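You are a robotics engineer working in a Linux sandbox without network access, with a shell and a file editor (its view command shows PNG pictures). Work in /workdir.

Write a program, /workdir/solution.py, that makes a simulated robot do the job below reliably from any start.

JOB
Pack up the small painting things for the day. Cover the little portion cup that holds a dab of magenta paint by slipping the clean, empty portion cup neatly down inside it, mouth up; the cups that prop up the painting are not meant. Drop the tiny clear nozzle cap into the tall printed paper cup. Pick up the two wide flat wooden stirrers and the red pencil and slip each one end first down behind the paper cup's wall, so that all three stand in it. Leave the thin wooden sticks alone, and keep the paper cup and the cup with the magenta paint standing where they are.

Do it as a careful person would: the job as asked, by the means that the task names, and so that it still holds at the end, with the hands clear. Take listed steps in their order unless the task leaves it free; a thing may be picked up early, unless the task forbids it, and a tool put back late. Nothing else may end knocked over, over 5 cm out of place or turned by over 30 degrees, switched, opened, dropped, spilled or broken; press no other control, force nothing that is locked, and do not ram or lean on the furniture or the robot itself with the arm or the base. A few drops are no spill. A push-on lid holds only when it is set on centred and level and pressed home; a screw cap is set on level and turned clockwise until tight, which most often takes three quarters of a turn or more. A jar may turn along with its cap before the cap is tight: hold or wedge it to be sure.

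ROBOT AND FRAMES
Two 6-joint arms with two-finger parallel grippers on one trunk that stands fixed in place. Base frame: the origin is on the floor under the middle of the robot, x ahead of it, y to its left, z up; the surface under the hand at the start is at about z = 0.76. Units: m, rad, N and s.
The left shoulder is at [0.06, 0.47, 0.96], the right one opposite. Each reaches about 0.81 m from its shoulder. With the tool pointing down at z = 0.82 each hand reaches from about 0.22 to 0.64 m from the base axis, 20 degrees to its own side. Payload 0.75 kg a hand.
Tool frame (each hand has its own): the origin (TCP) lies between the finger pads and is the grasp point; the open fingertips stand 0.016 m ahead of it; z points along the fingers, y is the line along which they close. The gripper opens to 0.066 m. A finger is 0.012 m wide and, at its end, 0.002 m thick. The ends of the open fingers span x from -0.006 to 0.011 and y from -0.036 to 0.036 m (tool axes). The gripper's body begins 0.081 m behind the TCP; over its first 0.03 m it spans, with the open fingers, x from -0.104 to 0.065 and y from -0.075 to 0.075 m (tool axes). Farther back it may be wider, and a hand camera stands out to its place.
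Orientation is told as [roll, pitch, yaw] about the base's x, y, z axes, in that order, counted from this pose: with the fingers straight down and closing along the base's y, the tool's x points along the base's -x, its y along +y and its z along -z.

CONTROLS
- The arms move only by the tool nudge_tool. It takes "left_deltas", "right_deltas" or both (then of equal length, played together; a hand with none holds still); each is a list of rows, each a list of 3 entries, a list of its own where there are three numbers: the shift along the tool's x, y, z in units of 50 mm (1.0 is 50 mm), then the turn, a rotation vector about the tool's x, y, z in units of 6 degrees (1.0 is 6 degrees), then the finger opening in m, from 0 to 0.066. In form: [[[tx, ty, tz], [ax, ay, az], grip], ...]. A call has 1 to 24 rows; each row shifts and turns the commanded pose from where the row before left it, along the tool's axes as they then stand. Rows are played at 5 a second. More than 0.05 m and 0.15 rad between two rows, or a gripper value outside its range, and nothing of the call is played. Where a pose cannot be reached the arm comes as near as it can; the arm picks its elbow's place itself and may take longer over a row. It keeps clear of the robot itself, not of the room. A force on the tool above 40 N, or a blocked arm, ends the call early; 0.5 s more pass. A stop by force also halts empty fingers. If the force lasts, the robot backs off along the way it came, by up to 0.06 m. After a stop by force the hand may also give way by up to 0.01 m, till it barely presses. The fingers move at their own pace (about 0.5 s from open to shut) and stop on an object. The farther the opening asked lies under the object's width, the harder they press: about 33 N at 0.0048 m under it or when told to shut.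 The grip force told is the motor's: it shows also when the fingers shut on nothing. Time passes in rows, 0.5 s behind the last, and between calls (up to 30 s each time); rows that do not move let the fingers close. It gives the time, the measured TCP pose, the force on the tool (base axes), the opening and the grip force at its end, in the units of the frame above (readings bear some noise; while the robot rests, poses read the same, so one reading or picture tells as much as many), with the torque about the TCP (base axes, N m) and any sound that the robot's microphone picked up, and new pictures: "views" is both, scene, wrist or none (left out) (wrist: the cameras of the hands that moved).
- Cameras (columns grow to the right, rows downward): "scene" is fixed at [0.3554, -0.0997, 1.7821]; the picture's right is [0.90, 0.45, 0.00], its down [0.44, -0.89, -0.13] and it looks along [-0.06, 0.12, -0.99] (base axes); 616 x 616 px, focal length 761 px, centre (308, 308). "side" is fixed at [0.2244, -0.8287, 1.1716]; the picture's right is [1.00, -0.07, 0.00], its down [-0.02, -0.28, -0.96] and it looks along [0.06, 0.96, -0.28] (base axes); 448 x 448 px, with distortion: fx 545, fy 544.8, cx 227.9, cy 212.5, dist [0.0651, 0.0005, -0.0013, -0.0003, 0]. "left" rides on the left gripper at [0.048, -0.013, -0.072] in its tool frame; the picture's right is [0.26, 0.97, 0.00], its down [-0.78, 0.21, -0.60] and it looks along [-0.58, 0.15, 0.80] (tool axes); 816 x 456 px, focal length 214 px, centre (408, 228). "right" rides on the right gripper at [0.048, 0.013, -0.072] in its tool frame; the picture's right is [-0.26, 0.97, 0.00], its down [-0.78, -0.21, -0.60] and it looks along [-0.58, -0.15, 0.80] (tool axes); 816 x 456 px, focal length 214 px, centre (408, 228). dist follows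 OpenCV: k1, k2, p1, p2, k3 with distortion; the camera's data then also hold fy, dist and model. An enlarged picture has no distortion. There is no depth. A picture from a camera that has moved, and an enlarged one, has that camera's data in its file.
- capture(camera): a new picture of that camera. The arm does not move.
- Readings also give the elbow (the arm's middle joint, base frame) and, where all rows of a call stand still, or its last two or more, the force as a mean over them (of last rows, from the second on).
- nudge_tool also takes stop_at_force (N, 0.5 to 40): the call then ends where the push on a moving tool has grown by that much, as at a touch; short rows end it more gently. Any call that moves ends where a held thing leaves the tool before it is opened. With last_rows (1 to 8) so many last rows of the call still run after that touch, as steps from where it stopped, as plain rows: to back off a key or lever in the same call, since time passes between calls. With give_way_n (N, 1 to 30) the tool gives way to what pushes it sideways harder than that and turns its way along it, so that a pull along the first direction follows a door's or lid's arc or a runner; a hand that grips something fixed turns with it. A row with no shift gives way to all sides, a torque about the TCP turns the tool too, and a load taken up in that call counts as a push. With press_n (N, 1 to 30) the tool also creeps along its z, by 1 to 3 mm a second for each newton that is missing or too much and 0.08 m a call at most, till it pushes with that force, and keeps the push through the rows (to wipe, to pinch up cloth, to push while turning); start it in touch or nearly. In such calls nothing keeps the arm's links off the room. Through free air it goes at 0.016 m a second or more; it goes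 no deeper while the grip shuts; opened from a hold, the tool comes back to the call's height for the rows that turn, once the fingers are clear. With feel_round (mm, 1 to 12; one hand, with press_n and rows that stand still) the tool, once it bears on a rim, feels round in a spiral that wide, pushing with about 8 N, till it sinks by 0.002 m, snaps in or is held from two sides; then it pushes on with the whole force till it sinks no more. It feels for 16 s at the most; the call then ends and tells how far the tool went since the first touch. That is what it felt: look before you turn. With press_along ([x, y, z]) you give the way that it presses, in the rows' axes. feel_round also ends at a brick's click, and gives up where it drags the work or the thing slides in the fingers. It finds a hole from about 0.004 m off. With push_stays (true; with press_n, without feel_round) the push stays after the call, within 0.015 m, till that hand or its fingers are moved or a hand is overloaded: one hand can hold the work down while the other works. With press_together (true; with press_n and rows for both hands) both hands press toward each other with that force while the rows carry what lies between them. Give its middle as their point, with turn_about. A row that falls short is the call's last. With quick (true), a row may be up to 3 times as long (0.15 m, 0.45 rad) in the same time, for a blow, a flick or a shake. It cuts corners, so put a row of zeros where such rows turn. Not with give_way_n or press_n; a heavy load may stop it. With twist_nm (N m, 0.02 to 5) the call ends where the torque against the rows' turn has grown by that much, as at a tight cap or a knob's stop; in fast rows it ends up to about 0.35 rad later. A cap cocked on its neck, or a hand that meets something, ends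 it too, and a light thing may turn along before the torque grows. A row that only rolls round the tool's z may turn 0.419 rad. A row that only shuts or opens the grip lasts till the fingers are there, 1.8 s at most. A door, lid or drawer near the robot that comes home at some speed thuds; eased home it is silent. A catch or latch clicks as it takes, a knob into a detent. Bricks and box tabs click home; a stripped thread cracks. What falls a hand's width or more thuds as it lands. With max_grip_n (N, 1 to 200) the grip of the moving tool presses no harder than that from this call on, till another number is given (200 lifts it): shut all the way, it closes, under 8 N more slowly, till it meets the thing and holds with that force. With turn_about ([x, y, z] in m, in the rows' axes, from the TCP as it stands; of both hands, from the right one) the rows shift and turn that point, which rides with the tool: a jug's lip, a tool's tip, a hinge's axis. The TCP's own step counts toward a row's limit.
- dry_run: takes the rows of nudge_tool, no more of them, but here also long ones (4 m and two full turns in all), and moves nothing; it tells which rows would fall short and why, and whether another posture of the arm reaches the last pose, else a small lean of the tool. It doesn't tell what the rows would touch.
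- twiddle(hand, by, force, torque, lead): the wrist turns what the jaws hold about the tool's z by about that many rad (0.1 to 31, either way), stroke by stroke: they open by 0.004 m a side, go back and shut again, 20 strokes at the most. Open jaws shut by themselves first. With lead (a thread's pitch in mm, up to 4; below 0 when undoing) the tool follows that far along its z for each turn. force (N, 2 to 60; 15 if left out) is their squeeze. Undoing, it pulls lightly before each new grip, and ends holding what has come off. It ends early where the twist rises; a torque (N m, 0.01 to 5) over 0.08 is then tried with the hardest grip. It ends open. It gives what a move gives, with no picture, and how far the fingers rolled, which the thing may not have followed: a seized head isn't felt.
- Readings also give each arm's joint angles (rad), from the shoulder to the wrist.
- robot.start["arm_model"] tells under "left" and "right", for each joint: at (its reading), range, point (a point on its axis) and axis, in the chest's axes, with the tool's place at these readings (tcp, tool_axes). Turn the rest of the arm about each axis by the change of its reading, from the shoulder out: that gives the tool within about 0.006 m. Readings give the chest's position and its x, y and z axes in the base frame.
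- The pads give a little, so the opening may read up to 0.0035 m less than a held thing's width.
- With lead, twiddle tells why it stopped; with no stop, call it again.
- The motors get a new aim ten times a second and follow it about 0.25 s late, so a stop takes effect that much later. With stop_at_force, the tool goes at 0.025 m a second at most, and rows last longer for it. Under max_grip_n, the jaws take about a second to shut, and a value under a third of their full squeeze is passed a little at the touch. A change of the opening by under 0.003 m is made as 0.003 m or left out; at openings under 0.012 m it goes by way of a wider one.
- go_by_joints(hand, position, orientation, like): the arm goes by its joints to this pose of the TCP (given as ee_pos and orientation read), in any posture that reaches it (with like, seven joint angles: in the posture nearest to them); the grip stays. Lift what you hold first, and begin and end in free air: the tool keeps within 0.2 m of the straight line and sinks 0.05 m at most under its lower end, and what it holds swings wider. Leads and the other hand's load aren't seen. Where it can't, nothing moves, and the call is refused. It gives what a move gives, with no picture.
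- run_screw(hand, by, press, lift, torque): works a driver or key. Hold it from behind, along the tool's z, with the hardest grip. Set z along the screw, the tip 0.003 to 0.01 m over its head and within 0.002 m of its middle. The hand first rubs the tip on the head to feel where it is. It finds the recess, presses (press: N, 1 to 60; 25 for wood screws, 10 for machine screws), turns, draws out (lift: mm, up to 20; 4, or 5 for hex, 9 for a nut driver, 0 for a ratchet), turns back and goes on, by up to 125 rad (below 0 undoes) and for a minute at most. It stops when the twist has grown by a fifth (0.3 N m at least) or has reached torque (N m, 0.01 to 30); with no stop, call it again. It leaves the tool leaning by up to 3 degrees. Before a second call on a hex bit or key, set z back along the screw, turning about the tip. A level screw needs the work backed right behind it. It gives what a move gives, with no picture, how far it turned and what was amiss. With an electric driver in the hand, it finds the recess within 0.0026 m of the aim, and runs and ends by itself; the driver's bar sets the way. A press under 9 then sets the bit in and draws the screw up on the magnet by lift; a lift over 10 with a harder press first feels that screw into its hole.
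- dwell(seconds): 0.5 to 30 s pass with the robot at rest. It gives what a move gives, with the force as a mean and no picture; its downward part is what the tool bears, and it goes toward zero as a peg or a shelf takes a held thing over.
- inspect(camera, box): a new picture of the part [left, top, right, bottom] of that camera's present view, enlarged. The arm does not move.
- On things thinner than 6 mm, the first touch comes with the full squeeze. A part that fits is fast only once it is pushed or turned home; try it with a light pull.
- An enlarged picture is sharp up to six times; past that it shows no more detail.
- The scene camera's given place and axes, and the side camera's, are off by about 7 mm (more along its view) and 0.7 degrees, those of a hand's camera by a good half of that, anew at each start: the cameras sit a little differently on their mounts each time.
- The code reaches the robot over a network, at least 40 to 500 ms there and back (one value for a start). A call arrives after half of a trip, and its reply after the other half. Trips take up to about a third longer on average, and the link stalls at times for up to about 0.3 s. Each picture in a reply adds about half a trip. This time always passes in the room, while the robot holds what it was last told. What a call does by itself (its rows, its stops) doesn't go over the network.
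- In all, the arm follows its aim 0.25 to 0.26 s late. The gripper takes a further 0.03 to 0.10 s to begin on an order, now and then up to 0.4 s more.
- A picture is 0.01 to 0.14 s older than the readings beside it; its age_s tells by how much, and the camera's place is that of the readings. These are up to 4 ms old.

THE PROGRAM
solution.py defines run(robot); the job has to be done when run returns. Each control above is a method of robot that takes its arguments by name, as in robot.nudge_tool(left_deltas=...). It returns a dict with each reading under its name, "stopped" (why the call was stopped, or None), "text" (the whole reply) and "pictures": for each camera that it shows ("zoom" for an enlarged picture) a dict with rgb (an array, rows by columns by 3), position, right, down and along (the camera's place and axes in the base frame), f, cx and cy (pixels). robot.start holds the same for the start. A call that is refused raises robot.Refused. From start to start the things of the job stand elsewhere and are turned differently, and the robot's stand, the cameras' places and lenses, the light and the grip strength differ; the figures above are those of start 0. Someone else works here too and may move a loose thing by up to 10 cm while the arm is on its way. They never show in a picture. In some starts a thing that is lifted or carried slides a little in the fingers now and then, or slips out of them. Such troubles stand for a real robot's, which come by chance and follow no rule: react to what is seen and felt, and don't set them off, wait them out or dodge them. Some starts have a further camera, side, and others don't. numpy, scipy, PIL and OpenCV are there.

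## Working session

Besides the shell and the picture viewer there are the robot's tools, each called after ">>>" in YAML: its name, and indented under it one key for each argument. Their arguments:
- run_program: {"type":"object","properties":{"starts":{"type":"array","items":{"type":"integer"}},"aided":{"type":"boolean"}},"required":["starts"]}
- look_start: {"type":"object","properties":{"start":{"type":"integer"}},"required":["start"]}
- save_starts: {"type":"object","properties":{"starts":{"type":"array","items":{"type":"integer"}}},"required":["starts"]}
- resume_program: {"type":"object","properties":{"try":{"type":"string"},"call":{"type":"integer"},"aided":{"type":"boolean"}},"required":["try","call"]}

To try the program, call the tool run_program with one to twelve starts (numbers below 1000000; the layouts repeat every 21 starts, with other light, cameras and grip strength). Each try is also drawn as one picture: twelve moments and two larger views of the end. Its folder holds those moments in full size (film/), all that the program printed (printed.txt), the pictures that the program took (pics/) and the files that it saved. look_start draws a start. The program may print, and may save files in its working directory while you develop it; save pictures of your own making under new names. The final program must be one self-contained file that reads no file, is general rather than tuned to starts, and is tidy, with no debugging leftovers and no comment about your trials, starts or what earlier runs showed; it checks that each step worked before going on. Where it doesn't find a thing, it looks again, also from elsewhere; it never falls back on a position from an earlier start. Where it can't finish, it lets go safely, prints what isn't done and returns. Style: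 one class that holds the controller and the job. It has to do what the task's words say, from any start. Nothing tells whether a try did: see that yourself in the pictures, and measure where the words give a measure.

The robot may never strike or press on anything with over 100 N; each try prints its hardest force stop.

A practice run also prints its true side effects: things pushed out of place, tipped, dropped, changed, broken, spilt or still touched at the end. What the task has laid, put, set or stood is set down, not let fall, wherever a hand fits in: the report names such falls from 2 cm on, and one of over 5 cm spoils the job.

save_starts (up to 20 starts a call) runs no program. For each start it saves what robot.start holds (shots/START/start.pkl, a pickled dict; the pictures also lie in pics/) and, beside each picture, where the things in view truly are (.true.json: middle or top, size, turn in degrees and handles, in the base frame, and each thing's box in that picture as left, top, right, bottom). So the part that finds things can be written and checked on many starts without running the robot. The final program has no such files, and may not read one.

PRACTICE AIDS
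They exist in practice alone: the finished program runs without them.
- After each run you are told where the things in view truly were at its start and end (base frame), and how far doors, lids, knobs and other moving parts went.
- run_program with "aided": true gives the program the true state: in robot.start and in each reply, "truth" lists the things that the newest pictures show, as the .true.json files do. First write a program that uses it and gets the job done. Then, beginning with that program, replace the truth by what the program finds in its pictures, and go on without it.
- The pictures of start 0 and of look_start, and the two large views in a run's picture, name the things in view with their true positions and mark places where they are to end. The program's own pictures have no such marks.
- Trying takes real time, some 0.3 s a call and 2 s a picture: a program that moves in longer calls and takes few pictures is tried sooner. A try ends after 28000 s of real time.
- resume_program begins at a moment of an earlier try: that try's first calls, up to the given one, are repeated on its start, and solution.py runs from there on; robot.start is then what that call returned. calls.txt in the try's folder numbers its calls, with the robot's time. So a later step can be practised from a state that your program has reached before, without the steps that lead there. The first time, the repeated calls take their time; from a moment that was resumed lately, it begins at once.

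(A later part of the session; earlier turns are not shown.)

```bash
cd /workdir; cat src/b_pic.py src/d_cal.py
```

```text
# ---------------------------------------------------------------------------- pictures

def as_view(picture):
    u, _, vt = np.linalg.svd(np.array([picture["right"], picture["down"], picture["along"]], float).T)
    return Record(rgb=picture["rgb"], place=np.array(picture["position"], float), axes=u @ vt,
                  f=picture["f"], centre=np.array([picture["cx"], picture["cy"]]) - 0.5)


def placed(view, place, axes):
    return Record(**{**vars(view), "place": place, "axes": axes})


def shifted(view, error):
    return placed(view, view.place + error[:3], rot(error[3:]) @ view.axes)


def project(view, points):
    local = (points - view.place) @ view.axes
    return view.centre + view.f * local[..., :2] / np.maximum(local[..., 2:], 1e-4)


def rays(view, pixels):
    local = (np.asarray(pixels, float) - view.centre) / view.f
    return np.concatenate([local, np.ones_like(local[..., :1])], -1) @ view.axes.T


def cast(view, pixels, z):
    """The points at height z that these pixels show."""
    ray = rays(view, pixels)
    return view.place + ray * ((z - view.place[2]) / np.minimum(ray[..., 2], -1e-6))[..., None]


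def pixels_per_mm(view, point):
    return view.f * 0.001 / max((point - view.place) @ view.axes[:, 2], 0.03)


def in_picture(view, pixels, border=0):
    size = np.array(view.rgb.shape[1::-1])
    return ((pixels >= border) & (pixels <= size - 1 - border)).all(-1)


def sample(view, image, points):
    """The image's values at a two-dimensional array of points, and which of them it shows."""
    pixels = np.clip(project(view, points), -1e4, 1e4).astype(np.float32)
    values = cv2.remap(image, pixels[..., 0], pixels[..., 1], cv2.INTER_LINEAR,
                       borderMode=cv2.BORDER_REPLICATE)
    return values, in_picture(view, pixels)


def blur(image, sigma):
    return cv2.GaussianBlur(image, (0, 0), sigma)


def grow(mask, size):
    return cv2.dilate(mask.astype(np.uint8), np.ones((2 * size + 1,) * 2, np.uint8)) > 0


def brightness(view):
    """The brightest channel, as a share of the table's."""
    value = blur(view.rgb.max(2).astype(np.float32), 0.7)
    return value / np.percentile(value, 80)


def dark_parts(view, level=0.5):
    """Mask of the large dark areas: the robot, the floor and the painting on its tray."""
    _, labels, stats, _ = cv2.connectedComponentsWithStats((brightness(view) < level).astype(np.uint8))
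    large = (stats[:, cv2.CC_STAT_AREA] > 1500)[labels] & (labels > 0)
    return ~grow(~grow(large, 9), 6)


def hull_mask(view, bodies):
    """Mask of what these convex bodies, each given by points, cover in the picture."""
    mask = np.zeros(view.rgb.shape[:2], np.uint8)
    for points in bodies:
        ahead = points[(points - view.place) @ view.axes[:, 2] > 0.01]
        if len(ahead) > 2:
            pixels = np.clip(project(view, ahead), -8000, 8000).astype(np.int32)
            cv2.fillConvexPoly(mask, cv2.convexHull(pixels), 1)
    return mask > 0


# ---------------------------------------------------------------------------- calibration

CHART_STEP, PATCH = 0.0015, 9
CHART = np.stack(np.meshgrid(np.arange(0.15, 0.75, CHART_STEP), np.arange(-0.46, 0.46, CHART_STEP),
                             [TABLE], indexing="ij"), -1)[:, :, 0]


def chart_point(cells):
    return CHART[0, 0] + CHART_STEP * np.concatenate([cells, np.zeros_like(cells[..., :1])], -1)


def table_pattern(view, hidden):
    """The table's fine pattern as seen from straight above, and where the picture shows it."""
    rgb, seen = sample(view, view.rgb.astype(np.float32), CHART)
    seen &= sample(view, hidden.astype(np.float32), CHART)[0] == 0
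    log = np.log(rgb + 10)
    log = np.dstack([0.5 * log.mean(2), log[..., 0] - log[..., 1], log[..., 2] - log[..., 1]])
    weight = seen.astype(np.float32)
    fine, coarse = (blur(log * weight[..., None], sigma) / (blur(weight, sigma)[..., None] + 1e-4)
                    for sigma in (1.2, 5))
    return (fine - coarse) * weight[..., None], seen


def find_marks(view, hidden, sticks):
    """Paint spots and ends of sticks in the overhead picture that a hand camera can find again."""
    pattern, seen = table_pattern(view, dark_parts(view, 0.65) | hidden)
    gx, gy = cv2.Sobel(pattern, -1, 1, 0) / 8, cv2.Sobel(pattern, -1, 0, 1) / 8
    xx, xy, yy = (blur(m.sum(2), 3) for m in (gx * gx, gx * gy, gy * gy))
    strength = np.sqrt(np.maximum((xx + yy) / 2 - np.hypot((xx - yy) / 2, xy), 0))
    inner = ndimage.minimum_filter(seen, 2 * PATCH - 3, mode="constant")
    inner[:PATCH + 1] = inner[-PATCH - 1:] = inner[:, :PATCH + 1] = inner[:, -PATCH - 1:] = False
    busy = np.linalg.norm(pattern, axis=2)
    spots = []
    for stick in sticks:
        way = unit(stick.ends[1] - stick.ends[0])
        for point in stick.ends.mean(0) + np.outer([-1, 1], way) * (stick.shape.painted / 2 - 0.002):
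            on_table = cast(view, project(view, point), TABLE)
            cell = np.clip(np.round((on_table - CHART[0, 0])[:2] / CHART_STEP), 0, np.array(inner.shape) - 1)
            spots.append((*cell.astype(int), point[2]))
    for i, j in peaks(strength * inner, 7, 0.002):
        ring = np.round(circle(np.array([i, j, 0]), PATCH + 1)[:, :2]).astype(int)
        alone = np.median(busy[tuple(ring.T)]) < 0.35 * busy[i - 3:i + 4, j - 3:j + 4].max()
        if alone and all(segment_distance(CHART[i, j], *stick.ends) > 0.02 for stick in sticks):
            spots.append((i, j, TABLE))
    return [Record(cell=np.array([i, j]), pixel=project(view, CHART[i, j]), z=z,
                   patch=pattern[i - PATCH:i + PATCH + 1, j - PATCH:j + PATCH + 1])
            for i, j, z in spots if inner[i, j]][:60]


def likeness(view, hidden, marks, reach):
    """For each mark, how well the picture matches it at shifts of up to reach cells."""
    pattern, seen = table_pattern(view, hidden)
    side = 2 * PATCH + 1
    pattern = np.pad(pattern, ((reach + PATCH,) * 2,) * 2 + ((0, 0),))
    energy = cv2.boxFilter((pattern ** 2).sum(2), -1, (side, side), normalize=False)[PATCH:-PATCH, PATCH:-PATCH]
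    whole = np.pad(cv2.blur(seen.astype(np.float32), (side - 4, side - 4)) > 0.97, reach)
    scores = []
    for mark in marks:
        i, j = mark.cell
        window = np.s_[i:i + 2 * reach + 1, j:j + 2 * reach + 1]
        area = pattern[i:i + 2 * reach + side, j:j + 2 * reach + side]
        own = (mark.patch ** 2).sum()
        theirs = np.maximum(energy[window], 0.2 * own)
        score = cv2.matchTemplate(area, mark.patch, cv2.TM_CCORR) / np.sqrt(own * theirs)
        scores.append(score * np.sqrt(np.minimum(1, 5 * own / theirs)) * whole[window])
    return np.array(scores)


def summit(score):
    """Where a score peaks, to a fraction of a cell; None if that is at its border."""
    i, j = np.unravel_index(score.argmax(), score.shape)
    s = score[max(i - 1, 0):i + 2, max(j - 1, 0):j + 2]
    if s.shape != (3, 3) or s.min() <= 0:
        return None
    cross = (s[2, 2] + s[0, 0] - s[2, 0] - s[0, 2]) / 4
    bend = np.array([[s[2, 1] + s[0, 1] - 2 * s[1, 1], cross], [cross, s[1, 2] + s[1, 0] - 2 * s[1, 1]]])
    if np.linalg.det(bend) <= 0:
        return None
    slope = np.array([s[2, 1] - s[0, 1], s[1, 2] - s[1, 0]]) / 2
    return np.array([i, j]) - np.clip(np.linalg.solve(bend, slope), -1, 1)


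def match_marks(view, hidden, marks, reach):
    """The marks that the picture shows near their expected places, and their pixels in it."""
    found, pixels = [], []
    for mark, score in zip(marks, likeness(view, hidden, marks, reach)):
        top = summit(score)
        if top is not None and score.max() > 0.7:
            found.append(mark)
            pixels.append(project(view, chart_point(mark.cell + top - reach)))
    return found, np.array(pixels).reshape(-1, 2)


def align_roughly(view, hidden, marks):
    """The view, turned and shifted so that it fits the marks; it may be many degrees off."""
    reach = 55
    scores = np.maximum(likeness(view, hidden, marks, reach) - 0.4, 0) ** 2
    scores = ndimage.uniform_filter(ndimage.maximum_filter(scores, (1, 11, 11)), (1, 5, 5))
    points = chart_point(np.array([mark.cell for mark in marks], float))
    turns = rot(np.radians(list(product(np.arange(-12, 12.1, 1.2), repeat=3))))
    ray = (points - view.place) @ turns
    seen_at = view.place + ray * (TABLE - view.place[2]) / np.minimum(ray[..., 2:], -1e-3)
    cells = np.clip(np.round((seen_at - points)[..., :2] / CHART_STEP), -reach, reach).astype(int)
    votes = scores[np.arange(len(marks)), cells[..., 0] + reach, cells[..., 1] + reach]
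    view = placed(view, view.place, turns[(votes * (abs(cells) < reach).all(-1)).sum(1).argmax()] @ view.axes)
    for reach in (12, 7):
        found, pixels = match_marks(view, hidden, marks, reach)
        if len(found) < 4:
            break
        points = chart_point(np.array([mark.cell for mark in found], float))
        fit = least_squares(lambda e: np.r_[(project(shifted(view, e), points) - pixels).ravel(), e * 50],
                            np.zeros(6), loss="cauchy", f_scale=2, x_scale=0.01)
        view = shifted(view, fit.x)
    return view


def tip_in_camera(arm, view, width):
    """The middle between the open fingertips in the camera's frame, from their inner corners."""
    corners = TIP + np.array([[TIP_HALF_WIDTH, -width / 2, 0], [TIP_HALF_WIDTH, width / 2, 0]])
    local = (corners - TIP) @ arm.camera_axes
    dark = cv2.morphologyEx((brightness(view) < 0.52).astype(np.uint8), cv2.MORPH_OPEN, np.ones((3, 3)))
    _, labels = cv2.connectedComponents(dark)
    found = []
    for side, corner in zip((-1, 1), local):
        def pixel(offset):
            point = arm.tip_in_camera + corner + np.array(offset) @ arm.camera_axes
            return view.centre + view.f * point[:2] / point[2]
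        expected = pixel([0, 0, 0])
        u, v = np.clip(pixel([-0.003, side * 0.009, -0.022]), 0, np.array(dark.shape[::-1]) - 1).astype(int)
        finger = np.argwhere((labels == labels[v, u]) & (dark > 0))[:, ::-1]
        finger = finger[np.linalg.norm(finger - expected, axis=1) < 0.15 * view.f]
        if len(finger) < 100:
            return None
        outward = unit(pixel([0.001, -side * 0.001, 0]) - expected)
        found.append(finger[np.argsort(finger @ outward)[-3:]].mean(0) + outward)

    def misses(tip):
        points = tip + local
        return (view.centre + view.f * points[:, :2] / points[:, 2:] - found).ravel()
    fit = least_squares(misses, arm.tip_in_camera, x_scale=0.001)
    return fit.x if abs(fit.fun).max() < 0.012 * view.f else None


def adjust(arms, scene, sightings, start):
    """Errors of the overhead camera and of both arms that best explain all sightings of marks.

    Also returns each sighting's misses, in units of what is to be expected.
    """
    doubt = np.r_[SCENE_DOUBT, ARM_DOUBT, ARM_DOUBT]
    groups = []
    for k, arm in enumerate(arms):
        own = [s for s in sightings if s.arm is arm]
        if own:
            which = np.concatenate([np.full(len(s.z), i) for i, s in enumerate(own)])
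            groups.append((arm, slice(6 + 18 * k, 24 + 18 * k), np.array([s.q for s in own]), which,
                           *(np.concatenate([getattr(s, key) for s in own])
                             for key in ("overhead", "z", "seen", "doubt"))))

    def misses(x):
        error, out = x * doubt, []
        for arm, part, q, which, overhead, z, seen, spread in groups:
            places, axes = camera_pose(arm, q, error[part])
            points = cast(shifted(scene, error[:6]), overhead, z)
            local = np.einsum("ki,kij->kj", points - places[which], axes[which])
            out.append((local[:, :2] / np.maximum(local[:, 2:], 0.01) - seen) / spread[:, None])
        return np.vstack(out)

    def softened(x, width):
        miss = misses(x)
        size = np.maximum((miss ** 2).sum(1, keepdims=True) / width ** 2, 1e-9)
        return np.r_[(miss * np.sqrt(np.log1p(size) / size)).ravel(), x]
    x = start / doubt
    for width in (8.0, 2.0):
        x = least_squares(softened, x, args=(width,), ftol=1e-4, max_nfev=30).x
    return x * doubt, np.linalg.norm(misses(x), axis=1)


def sighting(arm, q, view, marks, pixels):
    z = np.array([mark.z for mark in marks])
    depth = (cast(view, pixels, z) - view.place) @ view.axes[:, 2]
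    return Record(arm=arm, q=q, overhead=np.array([mark.pixel for mark in marks]), z=z,
                  seen=(pixels - view.centre) / view.f, doubt=np.hypot(0.002, 0.0005 / np.maximum(depth, 0.03)))
```

```bash
cd /workdir; cat src/c_find.py
```

```text
# ---------------------------------------------------------------------------- finding things

def grid_round(centre, half, step):
    span = step * np.arange(-round(half / step), round(half / step) + 1)
    return centre + np.stack(np.meshgrid(span, span, [0.0], indexing="ij"), -1)[:, :, 0]


def log_grey(view):
    return np.log(view.rgb.mean(2, dtype=np.float32) + 10)


def edge_field(view, grid, faint):
    """The direction of rising brightness over a level grid, as complex numbers up to size one."""
    grey, seen = sample(view, log_grey(view), grid)
    grey = blur(grey, 0.7)
    slope = (cv2.Sobel(grey, -1, 0, 1) + 1j * cv2.Sobel(grey, -1, 1, 0)) / 8
    return slope / np.hypot(abs(slope), faint) * seen


def ring_score(field, radius, signed):
    """For each cell, the share of a ring round it that runs along an edge; radius is in cells."""
    span = np.arange(-int(radius) - 2, int(radius) + 3)
    offset = span[:, None] + 1j * span
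    weight = np.maximum(1 - abs(abs(offset) - radius), 0)
    power = 1 if signed else 2
    kernel, field = weight / weight.sum() * np.exp(1j * power * np.angle(offset)), field ** power
    return sum(cv2.filter2D(part(field).astype(np.float32), -1, part(kernel), borderType=cv2.BORDER_CONSTANT)
               for part in (np.real, np.imag))


def peaks(score, apart, least):
    """The cells of the local maxima, best first."""
    cells = np.argwhere((score == ndimage.maximum_filter(score, 2 * apart + 1)) & (score > least))
    return [tuple(cell) for cell in cells[np.argsort(-score[tuple(cells.T)])]]


def mean_colour(view, points):
    return sample(view, view.rgb.astype(np.float32), points[None])[0][0].mean(0)


def darkness(view, foot, shape):
    """How much darker a cup at this foot would be inside than at its rim."""
    top = foot + UP * shape.height
    floor = at_height(foot, TABLE + 0.005)
    inside = np.vstack([circle(floor, 0.3 * shape.foot), circle(top, 0.3 * shape.foot)])
    rim = circle(top, (shape.rim + shape.mouth) / 2)
    return float(np.log(mean_colour(view, rim).mean() / max(mean_colour(view, inside).mean(), 1)))


def mouth_score(view, grid, shape, faint, scales):
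    """How well a rim of this shape fits at each cell of the grid, for each of some scales."""
    step = grid[1, 0, 0] - grid[0, 0, 0]
    field = edge_field(view, grid, faint)
    radius = shape.mouth if shape is PORTION else shape.rim
    return np.array([ring_score(field, radius * k / step, signed=shape is PORTION) for k in scales])


def find_cups(view, shape):
    """Rough feet of what looks like standing cups of this shape, best first."""
    grid = grid_round(WORKPLACE + UP * shape.height, WORK_HALF, 0.001)
    score = mouth_score(view, grid, shape, 0.01, (0.98, 1, 1.02)).max(0)
    found = []
    for cell in peaks(score, 20, 0.8 if shape is PORTION else 0.3)[:10]:
        foot = at_height(grid[cell], TABLE)
        found.append((score[cell] + (shape is PAPER) * 0.3 * darkness(view, foot, shape), foot))
    return [foot for score, foot in sorted(found, key=lambda f: -f[0]) if score > 0.6]


def crest(grid, score, near):
    """The middle of the highest crest within this distance of the grid's centre, and its score."""
    centre = grid[len(grid) // 2, len(grid) // 2]
    score = score * (np.linalg.norm(grid - centre, axis=-1) <= near)
    top = grid[np.unravel_index(score.argmax(), score.shape)[-2:]]
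    weight = np.maximum(score - 0.9 * score.max(), 1e-9) * (np.linalg.norm(grid - top, axis=-1) < 0.002)
    weight = weight.reshape(-1, *grid.shape[:2]).sum(0)
    return (grid * weight[..., None]).sum((0, 1)) / weight.sum(), float(score.max())


def fit_cup(view, foot, shape, near):
    """The exact foot of a cup that stands near this one, and how well its rim shows."""
    grid = grid_round(foot + UP * shape.height, shape.rim * 1.1 + near, shape.rim / 70)
    top, score = crest(grid, mouth_score(view, grid, shape, 0.012, np.arange(0.94, 1.061, 0.015)), near)
    return at_height(top, foot[2]), score


def shows_paint(view, foot):
    """Whether the floor of a portion cup looks more magenta than the table."""
    red, yellow = np.moveaxis(tints(view), -1, 0)
    floor = np.vstack([circle(foot + UP * 0.006, radius) for radius in (0.004, 0.008, 0.012)])
    return np.percentile(sample(view, red - yellow, floor[None])[0], 75) > 0.12


def find_specks(view, hidden):
    """Places on the table where sharp edges of several directions meet, best first."""
    grid = grid_round(WORKPLACE + UP * 0.005, WORK_HALF, 0.001)
    grey = log_grey(view)
    fine = blur(grey, 0.6) - blur(grey, 1.4)
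    slope = cv2.Sobel(fine, -1, 1, 0) + 1j * cv2.Sobel(fine, -1, 0, 1)
    field = (slope / np.hypot(abs(slope), 0.07)) ** 2 * ~hidden
    parts, seen = sample(view, np.dstack([abs(field), field.real, field.imag]).astype(np.float32), grid)
    close, wide = (part[..., 0] - np.hypot(part[..., 1], part[..., 2]) for part in (blur(parts, 5), blur(parts, 14)))
    table = cv2.medianBlur(np.uint8(brightness(view) > 0.65), 7).astype(np.float32)
    score = (close - wide) * seen * (sample(view, table, grid)[0] > 0.5)
    return [at_height(grid[cell], TABLE) for cell in peaks(score, 15, 0.01)]


def tints(view):
    """Red over green and green over blue, as logarithms, with the table's own tint taken off."""
    log = np.log(view.rgb.astype(np.float32) + 10)
    tint = log[..., :2] - log[..., 1:]
    bright = (brightness(view) > 0.75) & (view.rgb.max(2) < 253)
    return tint - np.median(tint[bright], 0) if bright.any() else tint


def stick_colour(view, shape):
    """How far each pixel has the stick's colour, from 0 to 1."""
    red, yellow = np.moveaxis(tints(view), -1, 0)
    if shape is PENCIL:
        return np.clip((red - 1.5 * np.maximum(yellow - 0.1, 0) - 0.06) / 0.16, 0, 1)
    return np.clip((yellow - 0.06) / 0.16, 0, 1) * np.clip((0.6 - red) / 0.2, 0, 1) * (brightness(view) > 0.5)


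def stick_image(view, hidden, shape, grid):
    """Over a grid: 0.5 where the stick's colour shows, -0.5 where not, 0 where nothing does."""
    colour, seen = sample(view, blur(stick_colour(view, shape), 0.6), grid)
    seen &= sample(view, hidden.astype(np.float32), grid)[0] < 0.5
    return ((colour - 0.5) * seen).astype(np.float32)


def find_sticks(view, hidden, shape):
    """Rough ends of the sticks of this shape that lie on the table, best first."""
    step = 0.002
    grid = grid_round(WORKPLACE + UP * shape.thick / 2, WORK_HALF, step)
    image = stick_image(view, hidden, shape, grid)
    offsets = grid_round(np.zeros(3), shape.length / 2 + 0.012, step)
    angles, scores = np.radians(np.arange(0, 180, 2.0)), []
    for angle in angles:
        along, across = (abs(offsets @ heading(angle + turn)) for turn in (0, np.pi / 2))
        inner = (along < shape.painted / 2) & (across < shape.width / 2 - 0.001)
        outer = (along < shape.painted / 2 + 0.008) & (across < shape.width / 2 + 0.007)
        outer &= (along > shape.painted / 2 + 0.002) | (across > shape.width / 2 + 0.002)
        scores.append(cv2.filter2D(image, -1, 1.5 * inner / inner.sum() - 0.5 * outer / outer.sum()))
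    scores, found = np.array(scores), []
    while scores.max() > 0.45 and len(found) < 4:
        k, i, j = np.unravel_index(scores.argmax(), scores.shape)
        found.append(grid[i, j] + np.outer([-0.5, 0.5], heading(angles[k])) * shape.length)
        scores[:, segment_distance(grid, *found[-1]) < 0.014] = 0
    return found


def fit_stick(view, hidden, shape, ends, near):
    """The exact ends of a stick that lies near these, and the share of its length that shows."""
    step, middle, way = 0.0004, ends.mean(0), unit(ends[1] - ends[0])
    across = np.cross(UP, way)
    s, t = (step * np.arange(-round(half / step), round(half / step) + 1)
            for half in (shape.length / 2 + near + 0.005, shape.width / 2 + near + 0.005))
    image = stick_image(view, hidden, shape, middle + s[:, None, None] * way + t[:, None] * across)
    cells = 2 * round(shape.width / step / 2) + 1
    band = blur(cv2.blur(image, (cells, 5)) - 0.5 * cv2.blur(image, (cells + 16, 5)), 1.5)
    best = band.argmax(1)
    good = (band.max(1) > 0.2) & (abs(t[best]) < near)
    if good.sum() * step < 0.02:
        return ends, 0.0
    shift, slope = least_squares(lambda x: x[0] + x[1] * s[good] - t[best[good]], [np.median(t[best[good]]), 0],
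                                 loss="cauchy", f_scale=0.0005, x_scale=[0.001, 0.02]).x
    column = np.clip(np.round((shift + slope * s - t[0]) / step), 0, len(t) - 1).astype(int)
    profile = cv2.blur(image, (cells // 3, 1))[np.arange(len(s)), column]
    sums = ndimage.uniform_filter1d(profile, round(shape.painted / step), mode="constant")
    sums = np.where(abs(s) <= near, sums, -1)
    slide = s[sums > sums.max() - 0.002].mean()
    middle, way = middle + slide * way + (shift + slope * slide) * across, unit(way + slope * across)
    shown = (good & (abs(shift + slope * s - t[best]) < 0.0015)).sum() * step / shape.painted
    wrong = (profile[abs(s - slide) < shape.painted / 2] < -0.25).mean()
    return middle + np.outer([-0.5, 0.5], way) * shape.length, float(shown - 2 * wrong)


def search(score, size, count=1200):
    """The values that score best, by rounds of random draws that close in on them.

    score(draws, stage) rates many draws at once; stage runs from 0, lenient, to 2, exact.
    Each value is expected to be 0, give or take 1.
    """
    random = np.random.default_rng(0)
    middle, cover = np.zeros(size), np.eye(size)
    for stage, number in ((0, 5), (0, 1), (0, 1), (1, 1), (1, 1), (1, 1), (2, 1), (2, 1), (2, 1)):
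        draws = random.multivariate_normal(middle, cover, number * count)
        draws[0] = middle
        best = draws[np.argsort(0.01 * (draws ** 2).sum(1) - score(draws, stage))[:25]]
        best = best[np.linalg.norm(best - best[0], axis=1) < 1.5]
        middle = best.mean(0)
        cover = (best - middle).T @ (best - middle) / len(best) + cover / 8
    return middle


def fit_pose(scorer, ends, axes, spread):
    """The ends near these that the scorer rates best, and their score.

    spread tells how far the second end may shift along the axes, and the thing turn about them.
    """
    def moved(draws):
        shifts, turns = (part @ axes.T for part in np.hsplit(draws * spread, 2))
        return ends[1] + shifts[:, None] + (ends - ends[1]) @ rot(turns).swapaxes(1, 2)
    best = moved(search(lambda draws, stage: scorer(moved(draws), stage), 6)[None])
    return best[0], float(scorer(best, 2)[0])


def contour(eye, shape, ends):
    """Points on the edges of a round thing in each of many poses, their directions and weights.

    An edge that runs on beyond the ends of the cap is not its flank, and weighs against it.
    """
    foot, top = ends[:, :1], ends[:, 1:]
    axis = unit(top - foot)
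    side = unit(np.cross(axis, eye - foot))
    front = np.cross(side, axis)
    angles = np.linspace(0, 2 * np.pi, 28, endpoint=False)[:, None]
    out, tangent = np.cos(angles) * front + np.sin(angles) * side, np.cos(angles) * side - np.sin(angles) * front
    rim = top - shape.bead * axis + (shape.rim - shape.bead) * out
    bead = shape.bead * unit(np.cross(tangent, eye - rim))
    shares = np.tile(np.r_[-0.6, -0.35, np.linspace(0.08, 0.92, 8), 1.35, 1.6], 2)[:, None]
    signs = np.repeat([-1, 1], 12)[:, None]
    flank = foot + shares * (top - foot) + signs * (shape.foot + shares * (shape.wall - shape.foot)) * side
    inside = abs(shares[:, 0] - 0.5) < 0.5
    facing = ((eye - foot - shape.foot * out) * out).sum(-1) > 0
    oblique = np.minimum(4 * np.linalg.norm(np.cross(axis, unit(eye - foot)), axis=-1) ** 2, 1)
    if shape is CAP:
        weights = [np.full(facing.shape, share) for share in (0.5, 0.5, 1.0)] + [oblique * np.where(inside, 4, -6)]
    else:
        from_top = ((eye - top) * axis).sum(-1) > 0
        weights = [from_top | facing] * 2 + [np.where(from_top, facing * oblique, 1.0), oblique * inside]
    return (np.concatenate([rim + bead, rim - bead, foot + shape.foot * out, flank], 1),
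            np.concatenate([tangent] * 3 + [np.broadcast_to(axis, flank.shape)], 1), np.concatenate(weights, 1))


def outline_scorer(view, hidden, shape, near, faint=0.02):
    """A function that rates poses of a round thing, given by its ends, by the picture's edges."""
    scale = pixels_per_mm(view, near)
    grey = blur(log_grey(view), max(0.15 * scale, 0.7))
    slope = (cv2.Sobel(grey, -1, 1, 0) + 1j * cv2.Sobel(grey, -1, 0, 1)) / 8 * scale
    field = (slope / np.hypot(abs(slope), np.hypot(faint, 1.2 * blur(abs(slope), 1.5 * scale)))) ** 2 * ~hidden
    field = np.dstack([field.real, field.imag]).astype(np.float32)
    fields = [blur(field, spread * scale) for spread in (0.9, 0.4, 0.15)]

    def score(ends, stage):
        points, ways, weights = contour(view.place, shape, ends)
        values, seen = sample(view, fields[stage], points)
        way = (project(view, points + 0.0002 * ways) - project(view, points)) @ [1, 1j]
        fits = -((values @ [1, -1j]) * (way / (abs(way) + 1e-9)) ** 2).real
        fits = np.where(weights < 0, np.maximum(fits, 0), fits)
        return (fits * seen * weights).sum(1) / np.maximum(weights, 0).sum(1)
    return score


def resting(shape, spots, yaws=None):
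    """The ends of a round thing that stands at these spots or, given yaws, lies there on its side."""
    if yaws is None:
        return spots[:, None] + np.outer([0, shape.height], UP)
    slant = np.arctan2(shape.rim - shape.foot, shape.height)
    along = heading(yaws)[:, None] * np.array([[-0.5], [0.5]]) * shape.height * np.cos(slant)
    return spots[:, None] + along + np.outer([shape.foot, shape.rim], UP) * np.cos(slant)


def fit_round(view, hidden, shape, spot, near):
    """The ends of a round thing that stands or lies near a spot, and how well its outline shows."""
    scorer = outline_scorer(view, hidden, shape, spot)
    spots = grid_round(spot, near, 0.0012).reshape(-1, 3)
    spots = spots[np.linalg.norm(spots - spot, axis=1) <= near]
    fits = []
    for yaws in ([None], np.radians(np.arange(0, 180 if shape is CAP else 360, 7.5))):
        poses = [resting(shape, spots, None if yaw is None else np.full(len(spots), yaw)) for yaw in yaws]
        best = np.concatenate(poses)[np.concatenate([scorer(part, 0) for part in poses]).argmax()]
        fits.append(fit_pose(scorer, best, np.eye(3), [0.0012, 0.0012, 0.0003, 0.01, 0.01, 0.08]))
    return max(fits, key=lambda fit: fit[1])


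def stick_scorer(views, shape, near, shares, hand=()):
    """A function that rates poses of a stick by its colour in several pictures at once.

    The colour has to show at these shares of the way from the first end, and not beyond that end.
    What the hand's parts hide is left out, and what belongs to known sticks counts for nothing.
    """
    fields = []
    for view in views:
        scale = pixels_per_mm(view, near)
        hidden = grow(hull_mask(view, hand), round(5 * scale)) & grow(brightness(view) < 0.45, round(scale))
        shown = np.float32(~hidden)
        colour = blur(stick_colour(view, shape), 0.4 * scale)
        wide = cv2.dilate(colour, np.ones((2 * round(1.5 * scale) + 1,) * 2))
        *softened, middle = (blur(image * shown, spread * scale) / (blur(shown, spread * scale) + 1e-3) for image, spread
                             in ((wide, 2.5), (wide, 1.5), (wide, 1.0), (colour, 250 * shape.width)))
        fields.append([np.dstack([(0.6 * soft + 0.4 * middle) * shown, shown]) for soft in softened])

    def score(ends, stage, known=()):
        free, way = ends[:, :1], ends[:, 1:] - ends[:, :1]
        points = free + shares[:, None] * way
        unknown = np.prod([segment_distance(points, *other) > shape.width for other in known], 0)
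        values = []
        for view, field in zip(views, fields):
            ray = unit(free - view.place)
            beyond = free + unit(np.cross(ray, np.cross(ray, way))) * (shape.thick / 2 + 0.004)
            colour, shown = np.moveaxis(sample(view, field[stage], np.hstack([points, beyond]))[0], -1, 0)
            values.append(((colour[:, :-1] * unknown).sum(1) + 0.2) / (shown[:, :-1].sum(1) + 0.4) - 0.2 * colour[:, -1])
        return 0.7 * np.min(values, 0) + 0.3 * np.mean(values, 0)
    return score


def find_standing(views, paper, shape, expected, most):
    """The ends, top first, of the sticks of this shape that stand in the paper cup.

    Those beyond the expected number have to show more clearly.
    """
    feet = grid_round(paper.ends[0] + UP * PAPER.floor, PAPER.foot, 0.005).reshape(-1, 3)
    feet = feet[np.linalg.norm(feet - feet.mean(0), axis=1) < PAPER.foot - 0.003]
    rests = np.vstack([circle(paper.ends[1], PAPER.mouth - inset, 72) for inset in (0.002, 0.007, 0.014, 0.022)])
    poses = np.array(list(product(rests, feet)))
    poses[:, 0] = poses[:, 1] + unit(poses[:, 0] - poses[:, 1]) * shape.length
    found = []
    scorer = partial(stick_scorer(views, shape, paper.ends[1], 1 - np.linspace(0.110, 0.145, 10) / shape.length), known=found)
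    while len(found) < most:
        ends, score = fit_pose(scorer, poses[scorer(poses, 0).argmax()], np.eye(3), [0.004, 0.004, 0.002, 0.03, 0.03, 0])
        if score < (0.25 if len(found) < expected else 0.55 + 0.2 * len(found)):
            break
        found.append(ends)
    return found
```

```bash
cd /workdir; cat src/e_plan.py; sed -n 1,300p src/f_job.py
```

```text
# ---------------------------------------------------------------------------- planning

def hand_parts(width):
    """The hand as tapered boxes, each by its front and its back: x from, x to, |y| from, |y| to, z."""
    w = width / 2
    return np.array([
        [[-0.005, 0.009, w, w + 0.002, 0.016], [-0.028, 0.028, w, w + 0.022, -0.040]],      # fingers
        [[-0.028, 0.028, w, w + 0.022, -0.040], [-0.028, 0.028, w, w + 0.022, -0.075]],
        [[-0.032, 0.032, 0.0, 0.076, -0.075], [-0.032, 0.032, 0.0, 0.076, -0.110]],         # their rail
        [[0.030, 0.066, 0.0, 0.026, -0.063], [0.030, 0.066, 0.0, 0.026, -0.095]],           # cameras
        [[-0.105, -0.03, 0.0, 0.024, -0.081], [-0.122, -0.03, 0.0, 0.024, -0.142]],
        [[-0.045, 0.045, 0.0, 0.045, -0.110], [-0.045, 0.045, 0.0, 0.045, -0.240]]])        # wrist


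def hand_corners(width):
    return np.array([[[face[i], sign * face[3], face[4]] for face in part for i in (0, 1) for sign in (-1, 1)]
                     for part in hand_parts(width)])


def clearance(place, axes, width, points, load=None):
    """For each tool pose, how far the hand and its load stay from the points and the table.

    The fingers and the load may touch the table; the rest counts as 0.02 nearer to it than it is.
    """
    near = np.linalg.norm(points - place.mean(0), axis=1) < 0.28 + np.ptp(place, axis=0).max()
    local = ((points[near] - place[:, None]) @ axes).astype(np.float32)
    x, y, z = local[..., 0], abs(local[..., 1]), local[..., 2]
    heights = place[:, 2:] + axes[:, 2] @ hand_corners(width).reshape(-1, 3).T - TABLE
    gap = np.minimum(0.02 + 3 * heights[:, :16].min(1), heights[:, 16:].min(1) - 0.02)
    for front, back in hand_parts(width).astype(np.float32):
        share = np.clip((z - front[4]) / (back[4] - front[4]), 0, 1)
        x0, x1, y0, y1, z0 = (a + share * (b - a) for a, b in zip(front, back))
        square = (x - np.clip(x, x0, x1)) ** 2 + (y - np.clip(y, y0, y1)) ** 2 + (z - z0) ** 2
        gap = np.minimum(gap, np.sqrt(square.min(1, initial=1)))
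    if load:
        way, length = unit(load.ends[1] - load.ends[0]), np.linalg.norm(load.ends[1] - load.ends[0])
        side = unit(np.array([0, 1, 0]) - way[1] * way)
        offset = abs((local - load.ends.mean(0)) @ np.array([way, side, np.cross(way, side)]).T)
        apart = np.linalg.norm(np.maximum(offset - np.array([length, load.shape.width, load.shape.thick]) / 2, 0), axis=-1)
        gap = np.minimum(gap, apart.min(1, initial=1) * 1.5)
    return gap


def surface(thing):
    """Points all over a thing."""
    first, last = thing.ends
    shares = np.linspace(0, 1, int(np.linalg.norm(last - first) / 0.008) + 2)
    if is_flat(thing):
        side = unit(np.cross(UP, last - first)) * thing.shape.width / 2
        return np.vstack([first + np.outer(shares, last - first) + k * side for k in (-1, 1)])
    return np.vstack([circle(first + share * (last - first), radius, max(int(radius / 0.0011), 4), last - first)
                      for share, radius in zip(shares, np.interp(shares, [0, 1], radii(thing.shape)))])


def fixed_obstacles(view):
    """Points on the robot's platform and over the tray and jars at the back of the table."""
    stand = np.array(list(product(STAND_FRONT - np.array([0, 0.03, 0.06]), np.arange(-0.5, 0.5, 0.02), [STAND_TOP])))
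    grid = grid_round(WORKPLACE + UP * 0.02, WORK_HALF, 0.015)
    dark, seen = sample(view, dark_parts(view, 0.6).astype(np.float32), grid)
    taken = (dark > 0.5) & seen & (grid[..., 0] > WORKPLACE[0])
    inner = ndimage.binary_erosion(ndimage.binary_closing(taken, iterations=2), iterations=3)
    sparse = np.indices(taken.shape).sum(0) % 3 == 0
    return np.vstack([stand, grid[taken & ~inner] + UP * 0.02, grid[inner & sparse] + UP * 0.045])


def rate(arm, places, axes, width, points, load=None, enough=0.015):
    """Marks for ways of the tool, given by some places on each; 0 is best and below -1 is unfit."""
    margin = joint_margin(joints_for(arm, places, axes[:, None])).min(1)
    marks = np.full(len(axes), -9.0)
    fit = np.flatnonzero(margin > 0)
    for part in np.array_split(fit, len(fit) // 40 + 1) if len(fit) else []:
        gap = np.min([clearance(places[part, k], axes[part], width, points, load) for k in range(places.shape[1])], 0)
        marks[part] = -1.5 * np.maximum(1 - gap / enough, 0) ** 2 - 0.4 * np.maximum(1 - margin[part] / 0.25, 0) ** 2
    return marks


def detour(arm, start, places, axes):
    """What it costs in marks to get from the joint angles start to these poses."""
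    return 0.012 * ((joints_for(arm, places, axes) - start) ** 2).sum(-1)


def above(places, heights):
    return places[:, None] + np.outer(heights, UP)


def stepped_back(place, axes):
    """A place beside this one from which the hand's camera sees it past the fingers."""
    return place - 0.022 * unit(at_height(axes[:, 0], 0))


def grasps(arm, spot, frame, hold, width, points):
    """Ways to bring the point hold of the tool down to a spot, by lean and by yaw in a frame."""
    yaws, leans = np.meshgrid(np.radians(np.arange(-180, 180, 10.0)), np.radians(np.arange(-50, 51, 5.0)))
    axes = frame @ tool_axes(yaws.ravel(), leans.ravel())
    marks = rate(arm, above(spot - axes @ hold, [0, 0.04, 0.09]), axes, width, points)
    return Record(yaws=yaws, leans=leans, axes=axes.reshape(*yaws.shape, 3, 3), marks=marks.reshape(yaws.shape))


def cap_drops(arm, start, paper, hold, points):
    """Ways to bring the held cap down into the paper cup's mouth, and their marks.

    Off the middle is better, for that leaves room for the sticks.
    """
    yaws, leans, depths, asides = np.array(list(product(
        np.radians(np.arange(-180, 180, 20.0)), np.radians(np.arange(-60, 31, 10.0)),
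        [0.008, 0.018, 0.028, 0.038], [-0.012, -0.006, 0.0, 0.006, 0.012]))).T
    axes = tool_axes(yaws, leans)
    spots = paper.ends[1] - depths[:, None] * UP + asides[:, None] * heading(yaws)
    places = (spots - axes @ hold)[:, None] + np.outer(depths + 0.03, [0, 1])[..., None] * UP
    marks = rate(arm, places, axes, CAP.width + 0.01, points, enough=0.012) - detour(arm, start, places[:, 1], axes)
    return Record(places=places, axes=axes, marks=marks + 8 * depths + 14 * abs(asides) - 0.4)


def stick_grasp(stick, end, side, lean):
    """The tool's pose for pinching a lying stick near an end. The rest points to side of its x."""
    way = unit(stick.ends[1 - end] - stick.ends[end])
    axes = tool_axes(np.arctan2(-side * way[1], -side * way[0]), side * lean)
    spot = stick.ends[end] + way * STICK_INSET
    return at_height(spot, TABLE + TIP_HALF_WIDTH * abs(np.sin(lean))) - axes @ TIP, axes


def insertions(arm, start, paper, load, width, points):
    """Ways to lower a held stick into the paper cup, leaning to its wall, and their marks."""
    towards, tilt, out, roll = np.array(list(product(
        np.radians(np.arange(-180, 180, 20.0)), np.radians([7, 11, 15]), [0.0, 0.005, 0.010, 0.015],
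        np.radians(np.arange(0, 360, 15.0))))).T
    down = -np.cos(tilt)[:, None] * UP - np.sin(tilt)[:, None] * heading(towards)
    across = heading(towards + np.pi / 2)
    across = np.cos(roll)[:, None] * across + np.sin(roll)[:, None] * np.cross(down, across)
    way = unit(load.ends[1] - load.ends[0])
    closing = unit(np.array([0, 1, 0]) - way[1] * way)
    axes = np.stack([down, across, np.cross(down, across)], -1) @ np.array([way, closing, np.cross(way, closing)])
    foot = paper.ends[0] + UP * (PAPER.floor + STICK_DROP) + out[:, None] * heading(towards)
    places = above(foot - axes @ load.ends[1], [0, 0.025, PAPER.height + 0.004])
    marks = rate(arm, places, axes, width, points, load) - detour(arm, start, places[:, 2], axes)
    marks += 0.06 * np.cos(towards) + tilt + 8 * out - 0.35
    return Record(places=places, axes=axes, towards=towards, tilt=tilt, foot=foot, down=down, marks=marks)


def route(arm, goal, points):
    """Joint angles from where the arm is to the goal, arching over what is in the way."""
    shares = np.linspace(0, 1, 31)[:, None]
    best = None
    for arch in (0.0, 0.08, 0.16, 0.28, 0.42, 0.6):
        path = arm.q + shares * (goal - arm.q)
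        path[:, 1] -= arch * np.sin(np.pi * shares[:, 0]) ** 0.7
        place, axes = true_pose(arm, path, arm.error)
        gap = clearance(place, axes, arm.grip if not arm.load else arm.width, points, arm.load)
        reaching = np.vstack([TIP, arm.load.ends]) if arm.load else TIP[None]
        gap = np.minimum(gap, (place[:, 2:] + axes[:, 2] @ reaching.T).min(1) - TABLE)
        rise = 0.03 * np.minimum(shares[:, 0] * 4, 1)
        short = (np.minimum(np.minimum(gap[0] + rise, gap[-1] + rise[::-1]), 0.03) - gap).max()
        if best is None or short < best[0]:
            best = short, gap.min(), path
        if short < 0.004:
            break
    return best[2] if best[1] > 0 or best[0] < 0.004 else None


# ---------------------------------------------------------------------------- the job

# Poses of the left hand, as place, yaw and lean; the right hand's are their mirror images.
PARKED = (0.25, 0.42, 1.05), -1.35, -0.4
VIEWPOINTS = [((0.27, 0.24, 0.98), -0.3), ((0.28, 0.06, 0.97), 0.2), ((0.37, 0.06, 0.98), -1.0),
              ((0.46, 0.16, 0.97), -2.0), ((0.38, 0.30, 0.96), -1.3)]
CUP_HOLD = TIP - [0, 0, 0.012]              # where a held cup's rim lies, tool frame
CAP_HOLD = TIP - [0, 0, 0.008]              # where a held cap's middle lies
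WANTED = {CLEAN_CUP: 1, NOZZLE_CAP: 1, WIDE_STIRRER: 2, RED_PENCIL: 1}     # in the job's order
STICKS = {WIDE_STIRRER: STIRRER, RED_PENCIL: PENCIL}
ATTEMPTS = 5
JOINT_SLACK = np.array([0.001, 0.0015, 0.002, 0.003, 0.003, 0.006])


class Mishap(Exception):
    """A step did not go as planned."""


def tool_reading(reply, name):
    return np.array(reply[name + "_ee_pos"]), Rotation.from_euler("xyz", reply[name + "_orientation"]).as_matrix() @ DOWN


class Packer:
    """The controller of both arms and the job itself."""

    def __init__(self, robot):
        self.robot = robot
        self.arms = [self.new_arm("left", 1), self.new_arm("right", -1)]
        self.note(robot.start)
        self.error = np.zeros(len(SCENE_DOUBT) + 2 * len(ARM_DOUBT))
        self.sightings = []
        self.overhead = as_view(robot.start["pictures"]["scene"])
        self.fixed = self.marks = self.rims = None
        self.loose = []                     # the things that stand or lie on the table
        self.tries = Counter()
        self.packed = []                    # those that are where they belong

    def new_arm(self, name, side):
        start = self.robot.start
        place, axes = tool_reading(start, name)
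        view = as_view(start["pictures"][name])
        shoulder = np.round(np.add(start["chest position"], start["arm_model"][name]["point"][1]), 3)
        return Record(name=name, side=side, shoulder=shoulder, view=view, camera_axes=axes.T @ view.axes,
                      tip_in_camera=(place + axes @ TIP - view.place) @ view.axes,
                      error=np.zeros(len(ARM_DOUBT)), grip=OPEN, load=None, command=None, parked=False, cruise=0.0)

    # ---- moving

    def note(self, reply):
        for arm in self.arms:
            arm.q = inverse(arm.shoulder, *tool_reading(reply, arm.name))
            arm.width = reply[arm.name + "_width"]

    def pose(self, arm):
        return true_pose(arm, arm.q, arm.error)

    def play(self, arm, commands, **options):
        """Takes the command through these joint angles, one row each unless they lie far apart."""
        rows = []
        for command in commands:
            (a, a_axes), (b, b_axes) = forward(arm.shoulder, arm.command), forward(arm.shoulder, command)
            count = int(max(np.linalg.norm(b - a) / 0.042, np.linalg.norm(unrot(a_axes.T @ b_axes)) / 0.13)) + 1
            for q in np.linspace(arm.command, command, count + 1)[1:]:
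                b, b_axes = forward(arm.shoulder, q)
                rows.append([((b - a) @ a_axes / 0.05).tolist(),
                             (unrot(a_axes.T @ b_axes) / np.radians(6)).tolist(), arm.grip])
                a, a_axes = b, b_axes
            arm.command = command
        for part in np.array_split(np.arange(len(rows)), (len(rows) + 23) // 24):
            reply = self.robot.nudge_tool(**{arm.name + "_deltas": [rows[i] for i in part]}, **options)
            self.note(reply)
            if reply["stopped"] or "out of reach" in reply["text"]:
                arm.command = arm.q
                raise Mishap(f"the {arm.name} arm stopped: {reply['stopped'] or 'out of reach'}")

    def follow(self, arm, path, speed):
        """Follows a path of joint angles smoothly, leading each joint by what its friction takes."""
        place, axes = forward(arm.shoulder, path)
        turns = np.linalg.norm(unrot(axes[1:] @ axes[:-1].swapaxes(1, 2)), axis=1)
        length = np.r_[0, np.cumsum(np.maximum(np.linalg.norm(np.diff(place, axis=0), axis=1), turns / 4) + 1e-9)]
        times = np.linspace(0, 1, int(length[-1] / (0.2 * speed) * 1.2) + 3)[1:]
        stations = length[-1] * (times - 0.8 * np.sin(2 * np.pi * times) / (2 * np.pi) * 0.4)
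        lead, last, commands = arm.command - arm.q, path[0], []
        for q in np.array([np.interp(stations, length, joint) for joint in path.T]).T:
            low, high = friction_band(q)
            moved = abs(q - last) > JOINT_SLACK
            lead, last = np.where(moved, np.where(q > last, high, low), lead), np.where(moved, q, last)
            commands.append(q + lead)
        self.play(arm, commands + commands[-1:])

    def settle(self, arm, place, axes, slack, upright=0.6):
        """Works the joints through their friction until the tool is at the pose.

        upright is the weight of a miss in height.
        """
        goal, weights = joints_for(arm, place, axes), np.array([1, 1, upright, 0.08, 0.08, 0.08])
        low, high = friction_band(goal)
        for _ in range(5):
            now, now_axes = self.pose(arm)
            lead = arm.command - arm.q
            turns = correction(arm.q, goal, lead > (low + high) / 2, weights)
            if np.linalg.norm(weights * np.r_[place - now, unrot(now_axes.T @ axes)]) < slack or not turns.any():
                break
            spare = 0.12 * (high - low)
            lead = np.where(turns > 0, np.maximum(lead, high - spare), np.minimum(lead, low + spare))
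            lead = np.clip(lead, low - 0.02, high + 0.02)
            self.play(arm, [np.where(turns != 0, arm.q + turns + lead, arm.command)] * 2)

    def slide(self, arm, place, axes, speed=0.05):
        """Moves the tool along a straight line."""
        now, now_axes = self.pose(arm)
        shares = np.linspace(0, 1, 15)[:, None]
        path = joints_for(arm, now + shares * (place - now), rot(shares * unrot(axes @ now_axes.T)) @ now_axes)
        if joint_margin(path[-1]) < -0.1:
            raise Mishap(f"the {arm.name} arm cannot reach")
        self.follow(arm, path, speed)

    def lift(self, arm, height, speed=0.06):
        place, axes = self.pose(arm)
        self.slide(arm, place + UP * height, axes, speed)

    def travel(self, arm, place, axes, *without):
        """Moves the tool to a pose over everything that is in the way."""
        path = route(arm, joints_for(arm, place, axes), self.obstacles(*without))
        if path is None:
            raise Mishap(f"no free way for the {arm.name} arm")
        arm.parked, arm.cruise = False, 0.0
        self.follow(arm, path, 0.11)
        arm.cruise = place[2]

    def own_pose(self, arm, place, yaw, lean=0.0):
        return np.multiply(place, [1, arm.side, 1]), tool_axes(yaw * arm.side, lean)

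    def park(self, arm):
        """Takes the arm out of the overhead picture, and makes its command known exactly."""
        place, axes = self.own_pose(arm, *PARKED)
        arm.grip = OPEN
        if arm.command is not None:
            self.travel(arm, place, axes)
        self.note(self.robot.go_by_joints(hand=arm.name, position=place.tolist(),
                                          orientation=[0.0, PARKED[2], PARKED[1] * arm.side]))
        arm.command, arm.parked = inverse(arm.shoulder, place, axes), True

    def set_grip(self, arm, width, **options):
        arm.grip = float(np.clip(width, 0, OPEN))
        self.play(arm, [arm.command] * (1 if width else 3), **options)

    def take(self, arm, thing, ends, force):
        """Shuts the fingers on a thing; the ends are those of its axis."""
        self.set_grip(arm, 0, max_grip_n=force)
        if not thing.shape.width - 0.0055 < arm.width < thing.shape.width + 0.004:
            raise Mishap(f"the fingers missed the {thing.name}")
        place, axes = self.pose(arm)
        ends = (ends - place) @ axes
        ends[:, 1] = 0
        arm.load = Record(thing=thing, shape=thing.shape, ends=ends, size=arm.width, origin=(place, axes))

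    def holds(self, arm):
        return arm.load is not None and arm.width > arm.load.size - 0.004

    def check_load(self, arm):
        if not self.holds(arm):
            raise Mishap(f"the {arm.load.thing.name} slipped out")

    def let_go(self, arm, gap):
        self.set_grip(arm, arm.width + 2 * gap)
        arm.load = None

    def withdraw(self, arm):
        """Backs the hand out of whatever it was doing, puts back what it holds, and parks it."""
        if not self.holds(arm):
            self.let_go(arm, 0.006)
        self.lift(arm, max(arm.cruise - self.pose(arm)[0][2], 0.0), 0.04)
        if self.holds(arm):
            place, axes = arm.load.origin
            self.travel(arm, place + UP * 0.07, axes)
            self.slide(arm, place + UP * 0.003, axes, 0.03)
            self.let_go(arm, 0.006)
            self.lift(arm, 0.07)
        self.park(arm)

    # ---- seeing

    def things(self, *without):
        held = [arm.load.thing for arm in self.arms if arm.load]
        return [t for t in self.loose + self.packed if not any(t is other for other in (*without, *held))]

    def obstacles(self, *without):
        return np.vstack([self.fixed] + [surface(thing) for thing in self.things(*without)])

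    def scene(self):
        return shifted(self.overhead, self.error[:len(SCENE_DOUBT)])

    def hand_view(self, arm, picture=None):
        return placed(as_view(picture) if picture else arm.view, *camera_pose(arm, arm.q, arm.error))

    def close_up(self, camera, view, points):
        """An enlarged picture of the part of a camera's view that shows these points."""
        size = np.array(view.rgb.shape[1::-1])
        pixels = np.clip(project(view, points), 0, size)
        half = size / 2 * np.clip((np.ptp(pixels, axis=0) / size).max(), 1 / 6, 1)
        middle = np.clip((pixels.min(0) + pixels.max(0)) / 2, half, size - half)
        box = np.round(np.r_[middle - half, middle + half]).astype(int).tolist()
        return placed(as_view(self.robot.inspect(camera=camera, box=box)["pictures"]["zoom"]), view.place, view.axes)

    def covered(self, view, pad=0.003):
        """Mask of what the things cover in a picture, but for sticks that lie flat."""
        return hull_mask(view, [outline(thing, pad) for thing in self.things() if not is_flat(thing)])

    def add(self, thing):
        """Notes a thing that a picture shows, unless it is known already."""
        middle = thing.ends.mean(0)
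        if not any(level_gap(middle, other.ends.mean(0)) < 0.02 and other.shape is thing.shape or
                   level_gap(middle, other.ends[0]) < PAPER.foot and other.shape is PAPER for other in self.things()):
            self.loose.append(thing)

    def named(self, name):
        return [thing for thing in self.loose if thing.name == name]

    def count(self, name):
        return sum(thing.name == name for thing in self.packed)

    def forget(self, name):
        self.loose, self.packed = ([t for t in things if t.name != name] for things in (self.loose, self.packed))

    def pack(self, *things):
        self.loose = [thing for thing in self.loose if not any(thing is other for other in things)]
        self.packed += things

    def spot(self, camera, view):
        """Notes the things of the job that a picture shows."""
        for foot in [] if self.named(PAPER_CUP) else find_cups(view, PAPER)[:1]:
            self.add(standing(PAPER_CUP, PAPER, fit_cup(view, foot, PAPER, 0.004)[0]))
        for foot in find_cups(view, PORTION):
            foot, score = fit_cup(view, foot, PORTION, 0.003)
            if score > 0.85:
                name = PAINT_CUP if shows_paint(view, foot) and not self.count(PAINT_CUP) else CLEAN_CUP
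                if name == PAINT_CUP:
                    self.forget(name)
                self.add(standing(name, PORTION, foot))
        hidden = self.covered(view)
        for name, shape in STICKS.items():
            for ends in find_sticks(view, hidden, shape):
                ends, score = fit_stick(view, hidden, shape, ends, 0.008)
                if score > 0.3:
                    self.add(Record(name=name, shape=shape, ends=ends))
        for paper in self.named(PAPER_CUP) if self.tries[NOZZLE_CAP] else []:
            self.spot_cap_inside(self.close_up(camera, view, outline(paper, 0.02)), paper)
        for name, shape, near in ((CLEAN_CUP, PORTION, 0.025), (NOZZLE_CAP, CAP, 0.012)):
            if not self.named(name) and not self.count(name):
                self.spot_by_outline(camera, view, name, shape, near)

    def spot_by_outline(self, camera, view, name, shape, near):
        """Looks closely at each speck on the table for a round thing, standing or lying."""
        fits = []
        for spot in find_specks(view, hull_mask(view, [outline(thing, 0.004) for thing in self.things()]))[:5]:
            zoom = self.close_up(camera, view, outline(standing(name, shape, spot), near + 0.012))
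            fits.append(fit_round(zoom, self.covered(zoom), shape, spot, near))
            if fits[-1][1] > 0.36:
                break
        self.trace("specks", name, np.array([fit[1] for fit in fits]))
        ends, score = max(fits, key=lambda fit: fit[1], default=(None, 0))
        if score > 0.26:
            self.add(Record(name=name, shape=shape, ends=ends))

    def spot_cap_inside(self, view, paper):
        hidden = ~hull_mask(view, [circle(paper.ends[1], PAPER.mouth - 0.003)])
        hidden |= grow(stick_colour(view, STIRRER) + stick_colour(view, PENCIL) > 0.7, 4)
        ends, score = fit_round(view, hidden, CAP, paper.ends[0] + UP * PAPER.floor, PAPER.foot - CAP.foot)
        self.trace("inside", score, (ends - paper.ends[0]) * 1000)
        if score > 0.25:
            self.forget(NOZZLE_CAP)
            self.pack(Record(name=NOZZLE_CAP, shape=CAP, ends=ends))

    def views_of(self, points, *without):
        """Enlarged pictures of these points from above and from the hands."""
        return [self.close_up("scene", self.scene(), points)] + [
            self.close_up(arm.name, self.hand_view(arm), points) for arm in self.arms if all(arm is not o for o in without)]

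    def spot_standing(self, paper):
        """Notes how the sticks stand in the paper cup; one that lies on the table is not among them."""
        views = self.views_of(np.vstack([outline(paper, 0.01), circle(paper.ends[1] + UP * 0.06, 0.08)]))
        for name, shape in STICKS.items():
            found = find_standing(views, paper, shape, self.count(name), WANTED[name] - len(self.named(name)))
            self.packed = [thing for thing in self.packed if thing.name != name]
            self.packed += [Record(name=name, shape=shape, ends=ends) for ends in found]

    def survey(self):
        """Finds all things anew, with both arms parked."""
        self.overhead = as_view(self.robot.capture(camera="scene")["pictures"]["scene"])
        view = self.scene()
        self.fixed = fixed_obstacles(view)
        papers, self.loose = self.named(PAPER_CUP), self.named(PAINT_CUP)
        for paper in papers:
            foot, score = fit_cup(view, paper.ends[0], PAPER, 0.012)
            if score > 0.45:
                self.add(standing(PAPER_CUP, PAPER, foot))
        self.spot("scene", view)
        for paper in self.named(PAPER_CUP) if self.tries[WIDE_STIRRER] else []:
            self.spot_standing(paper)
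```

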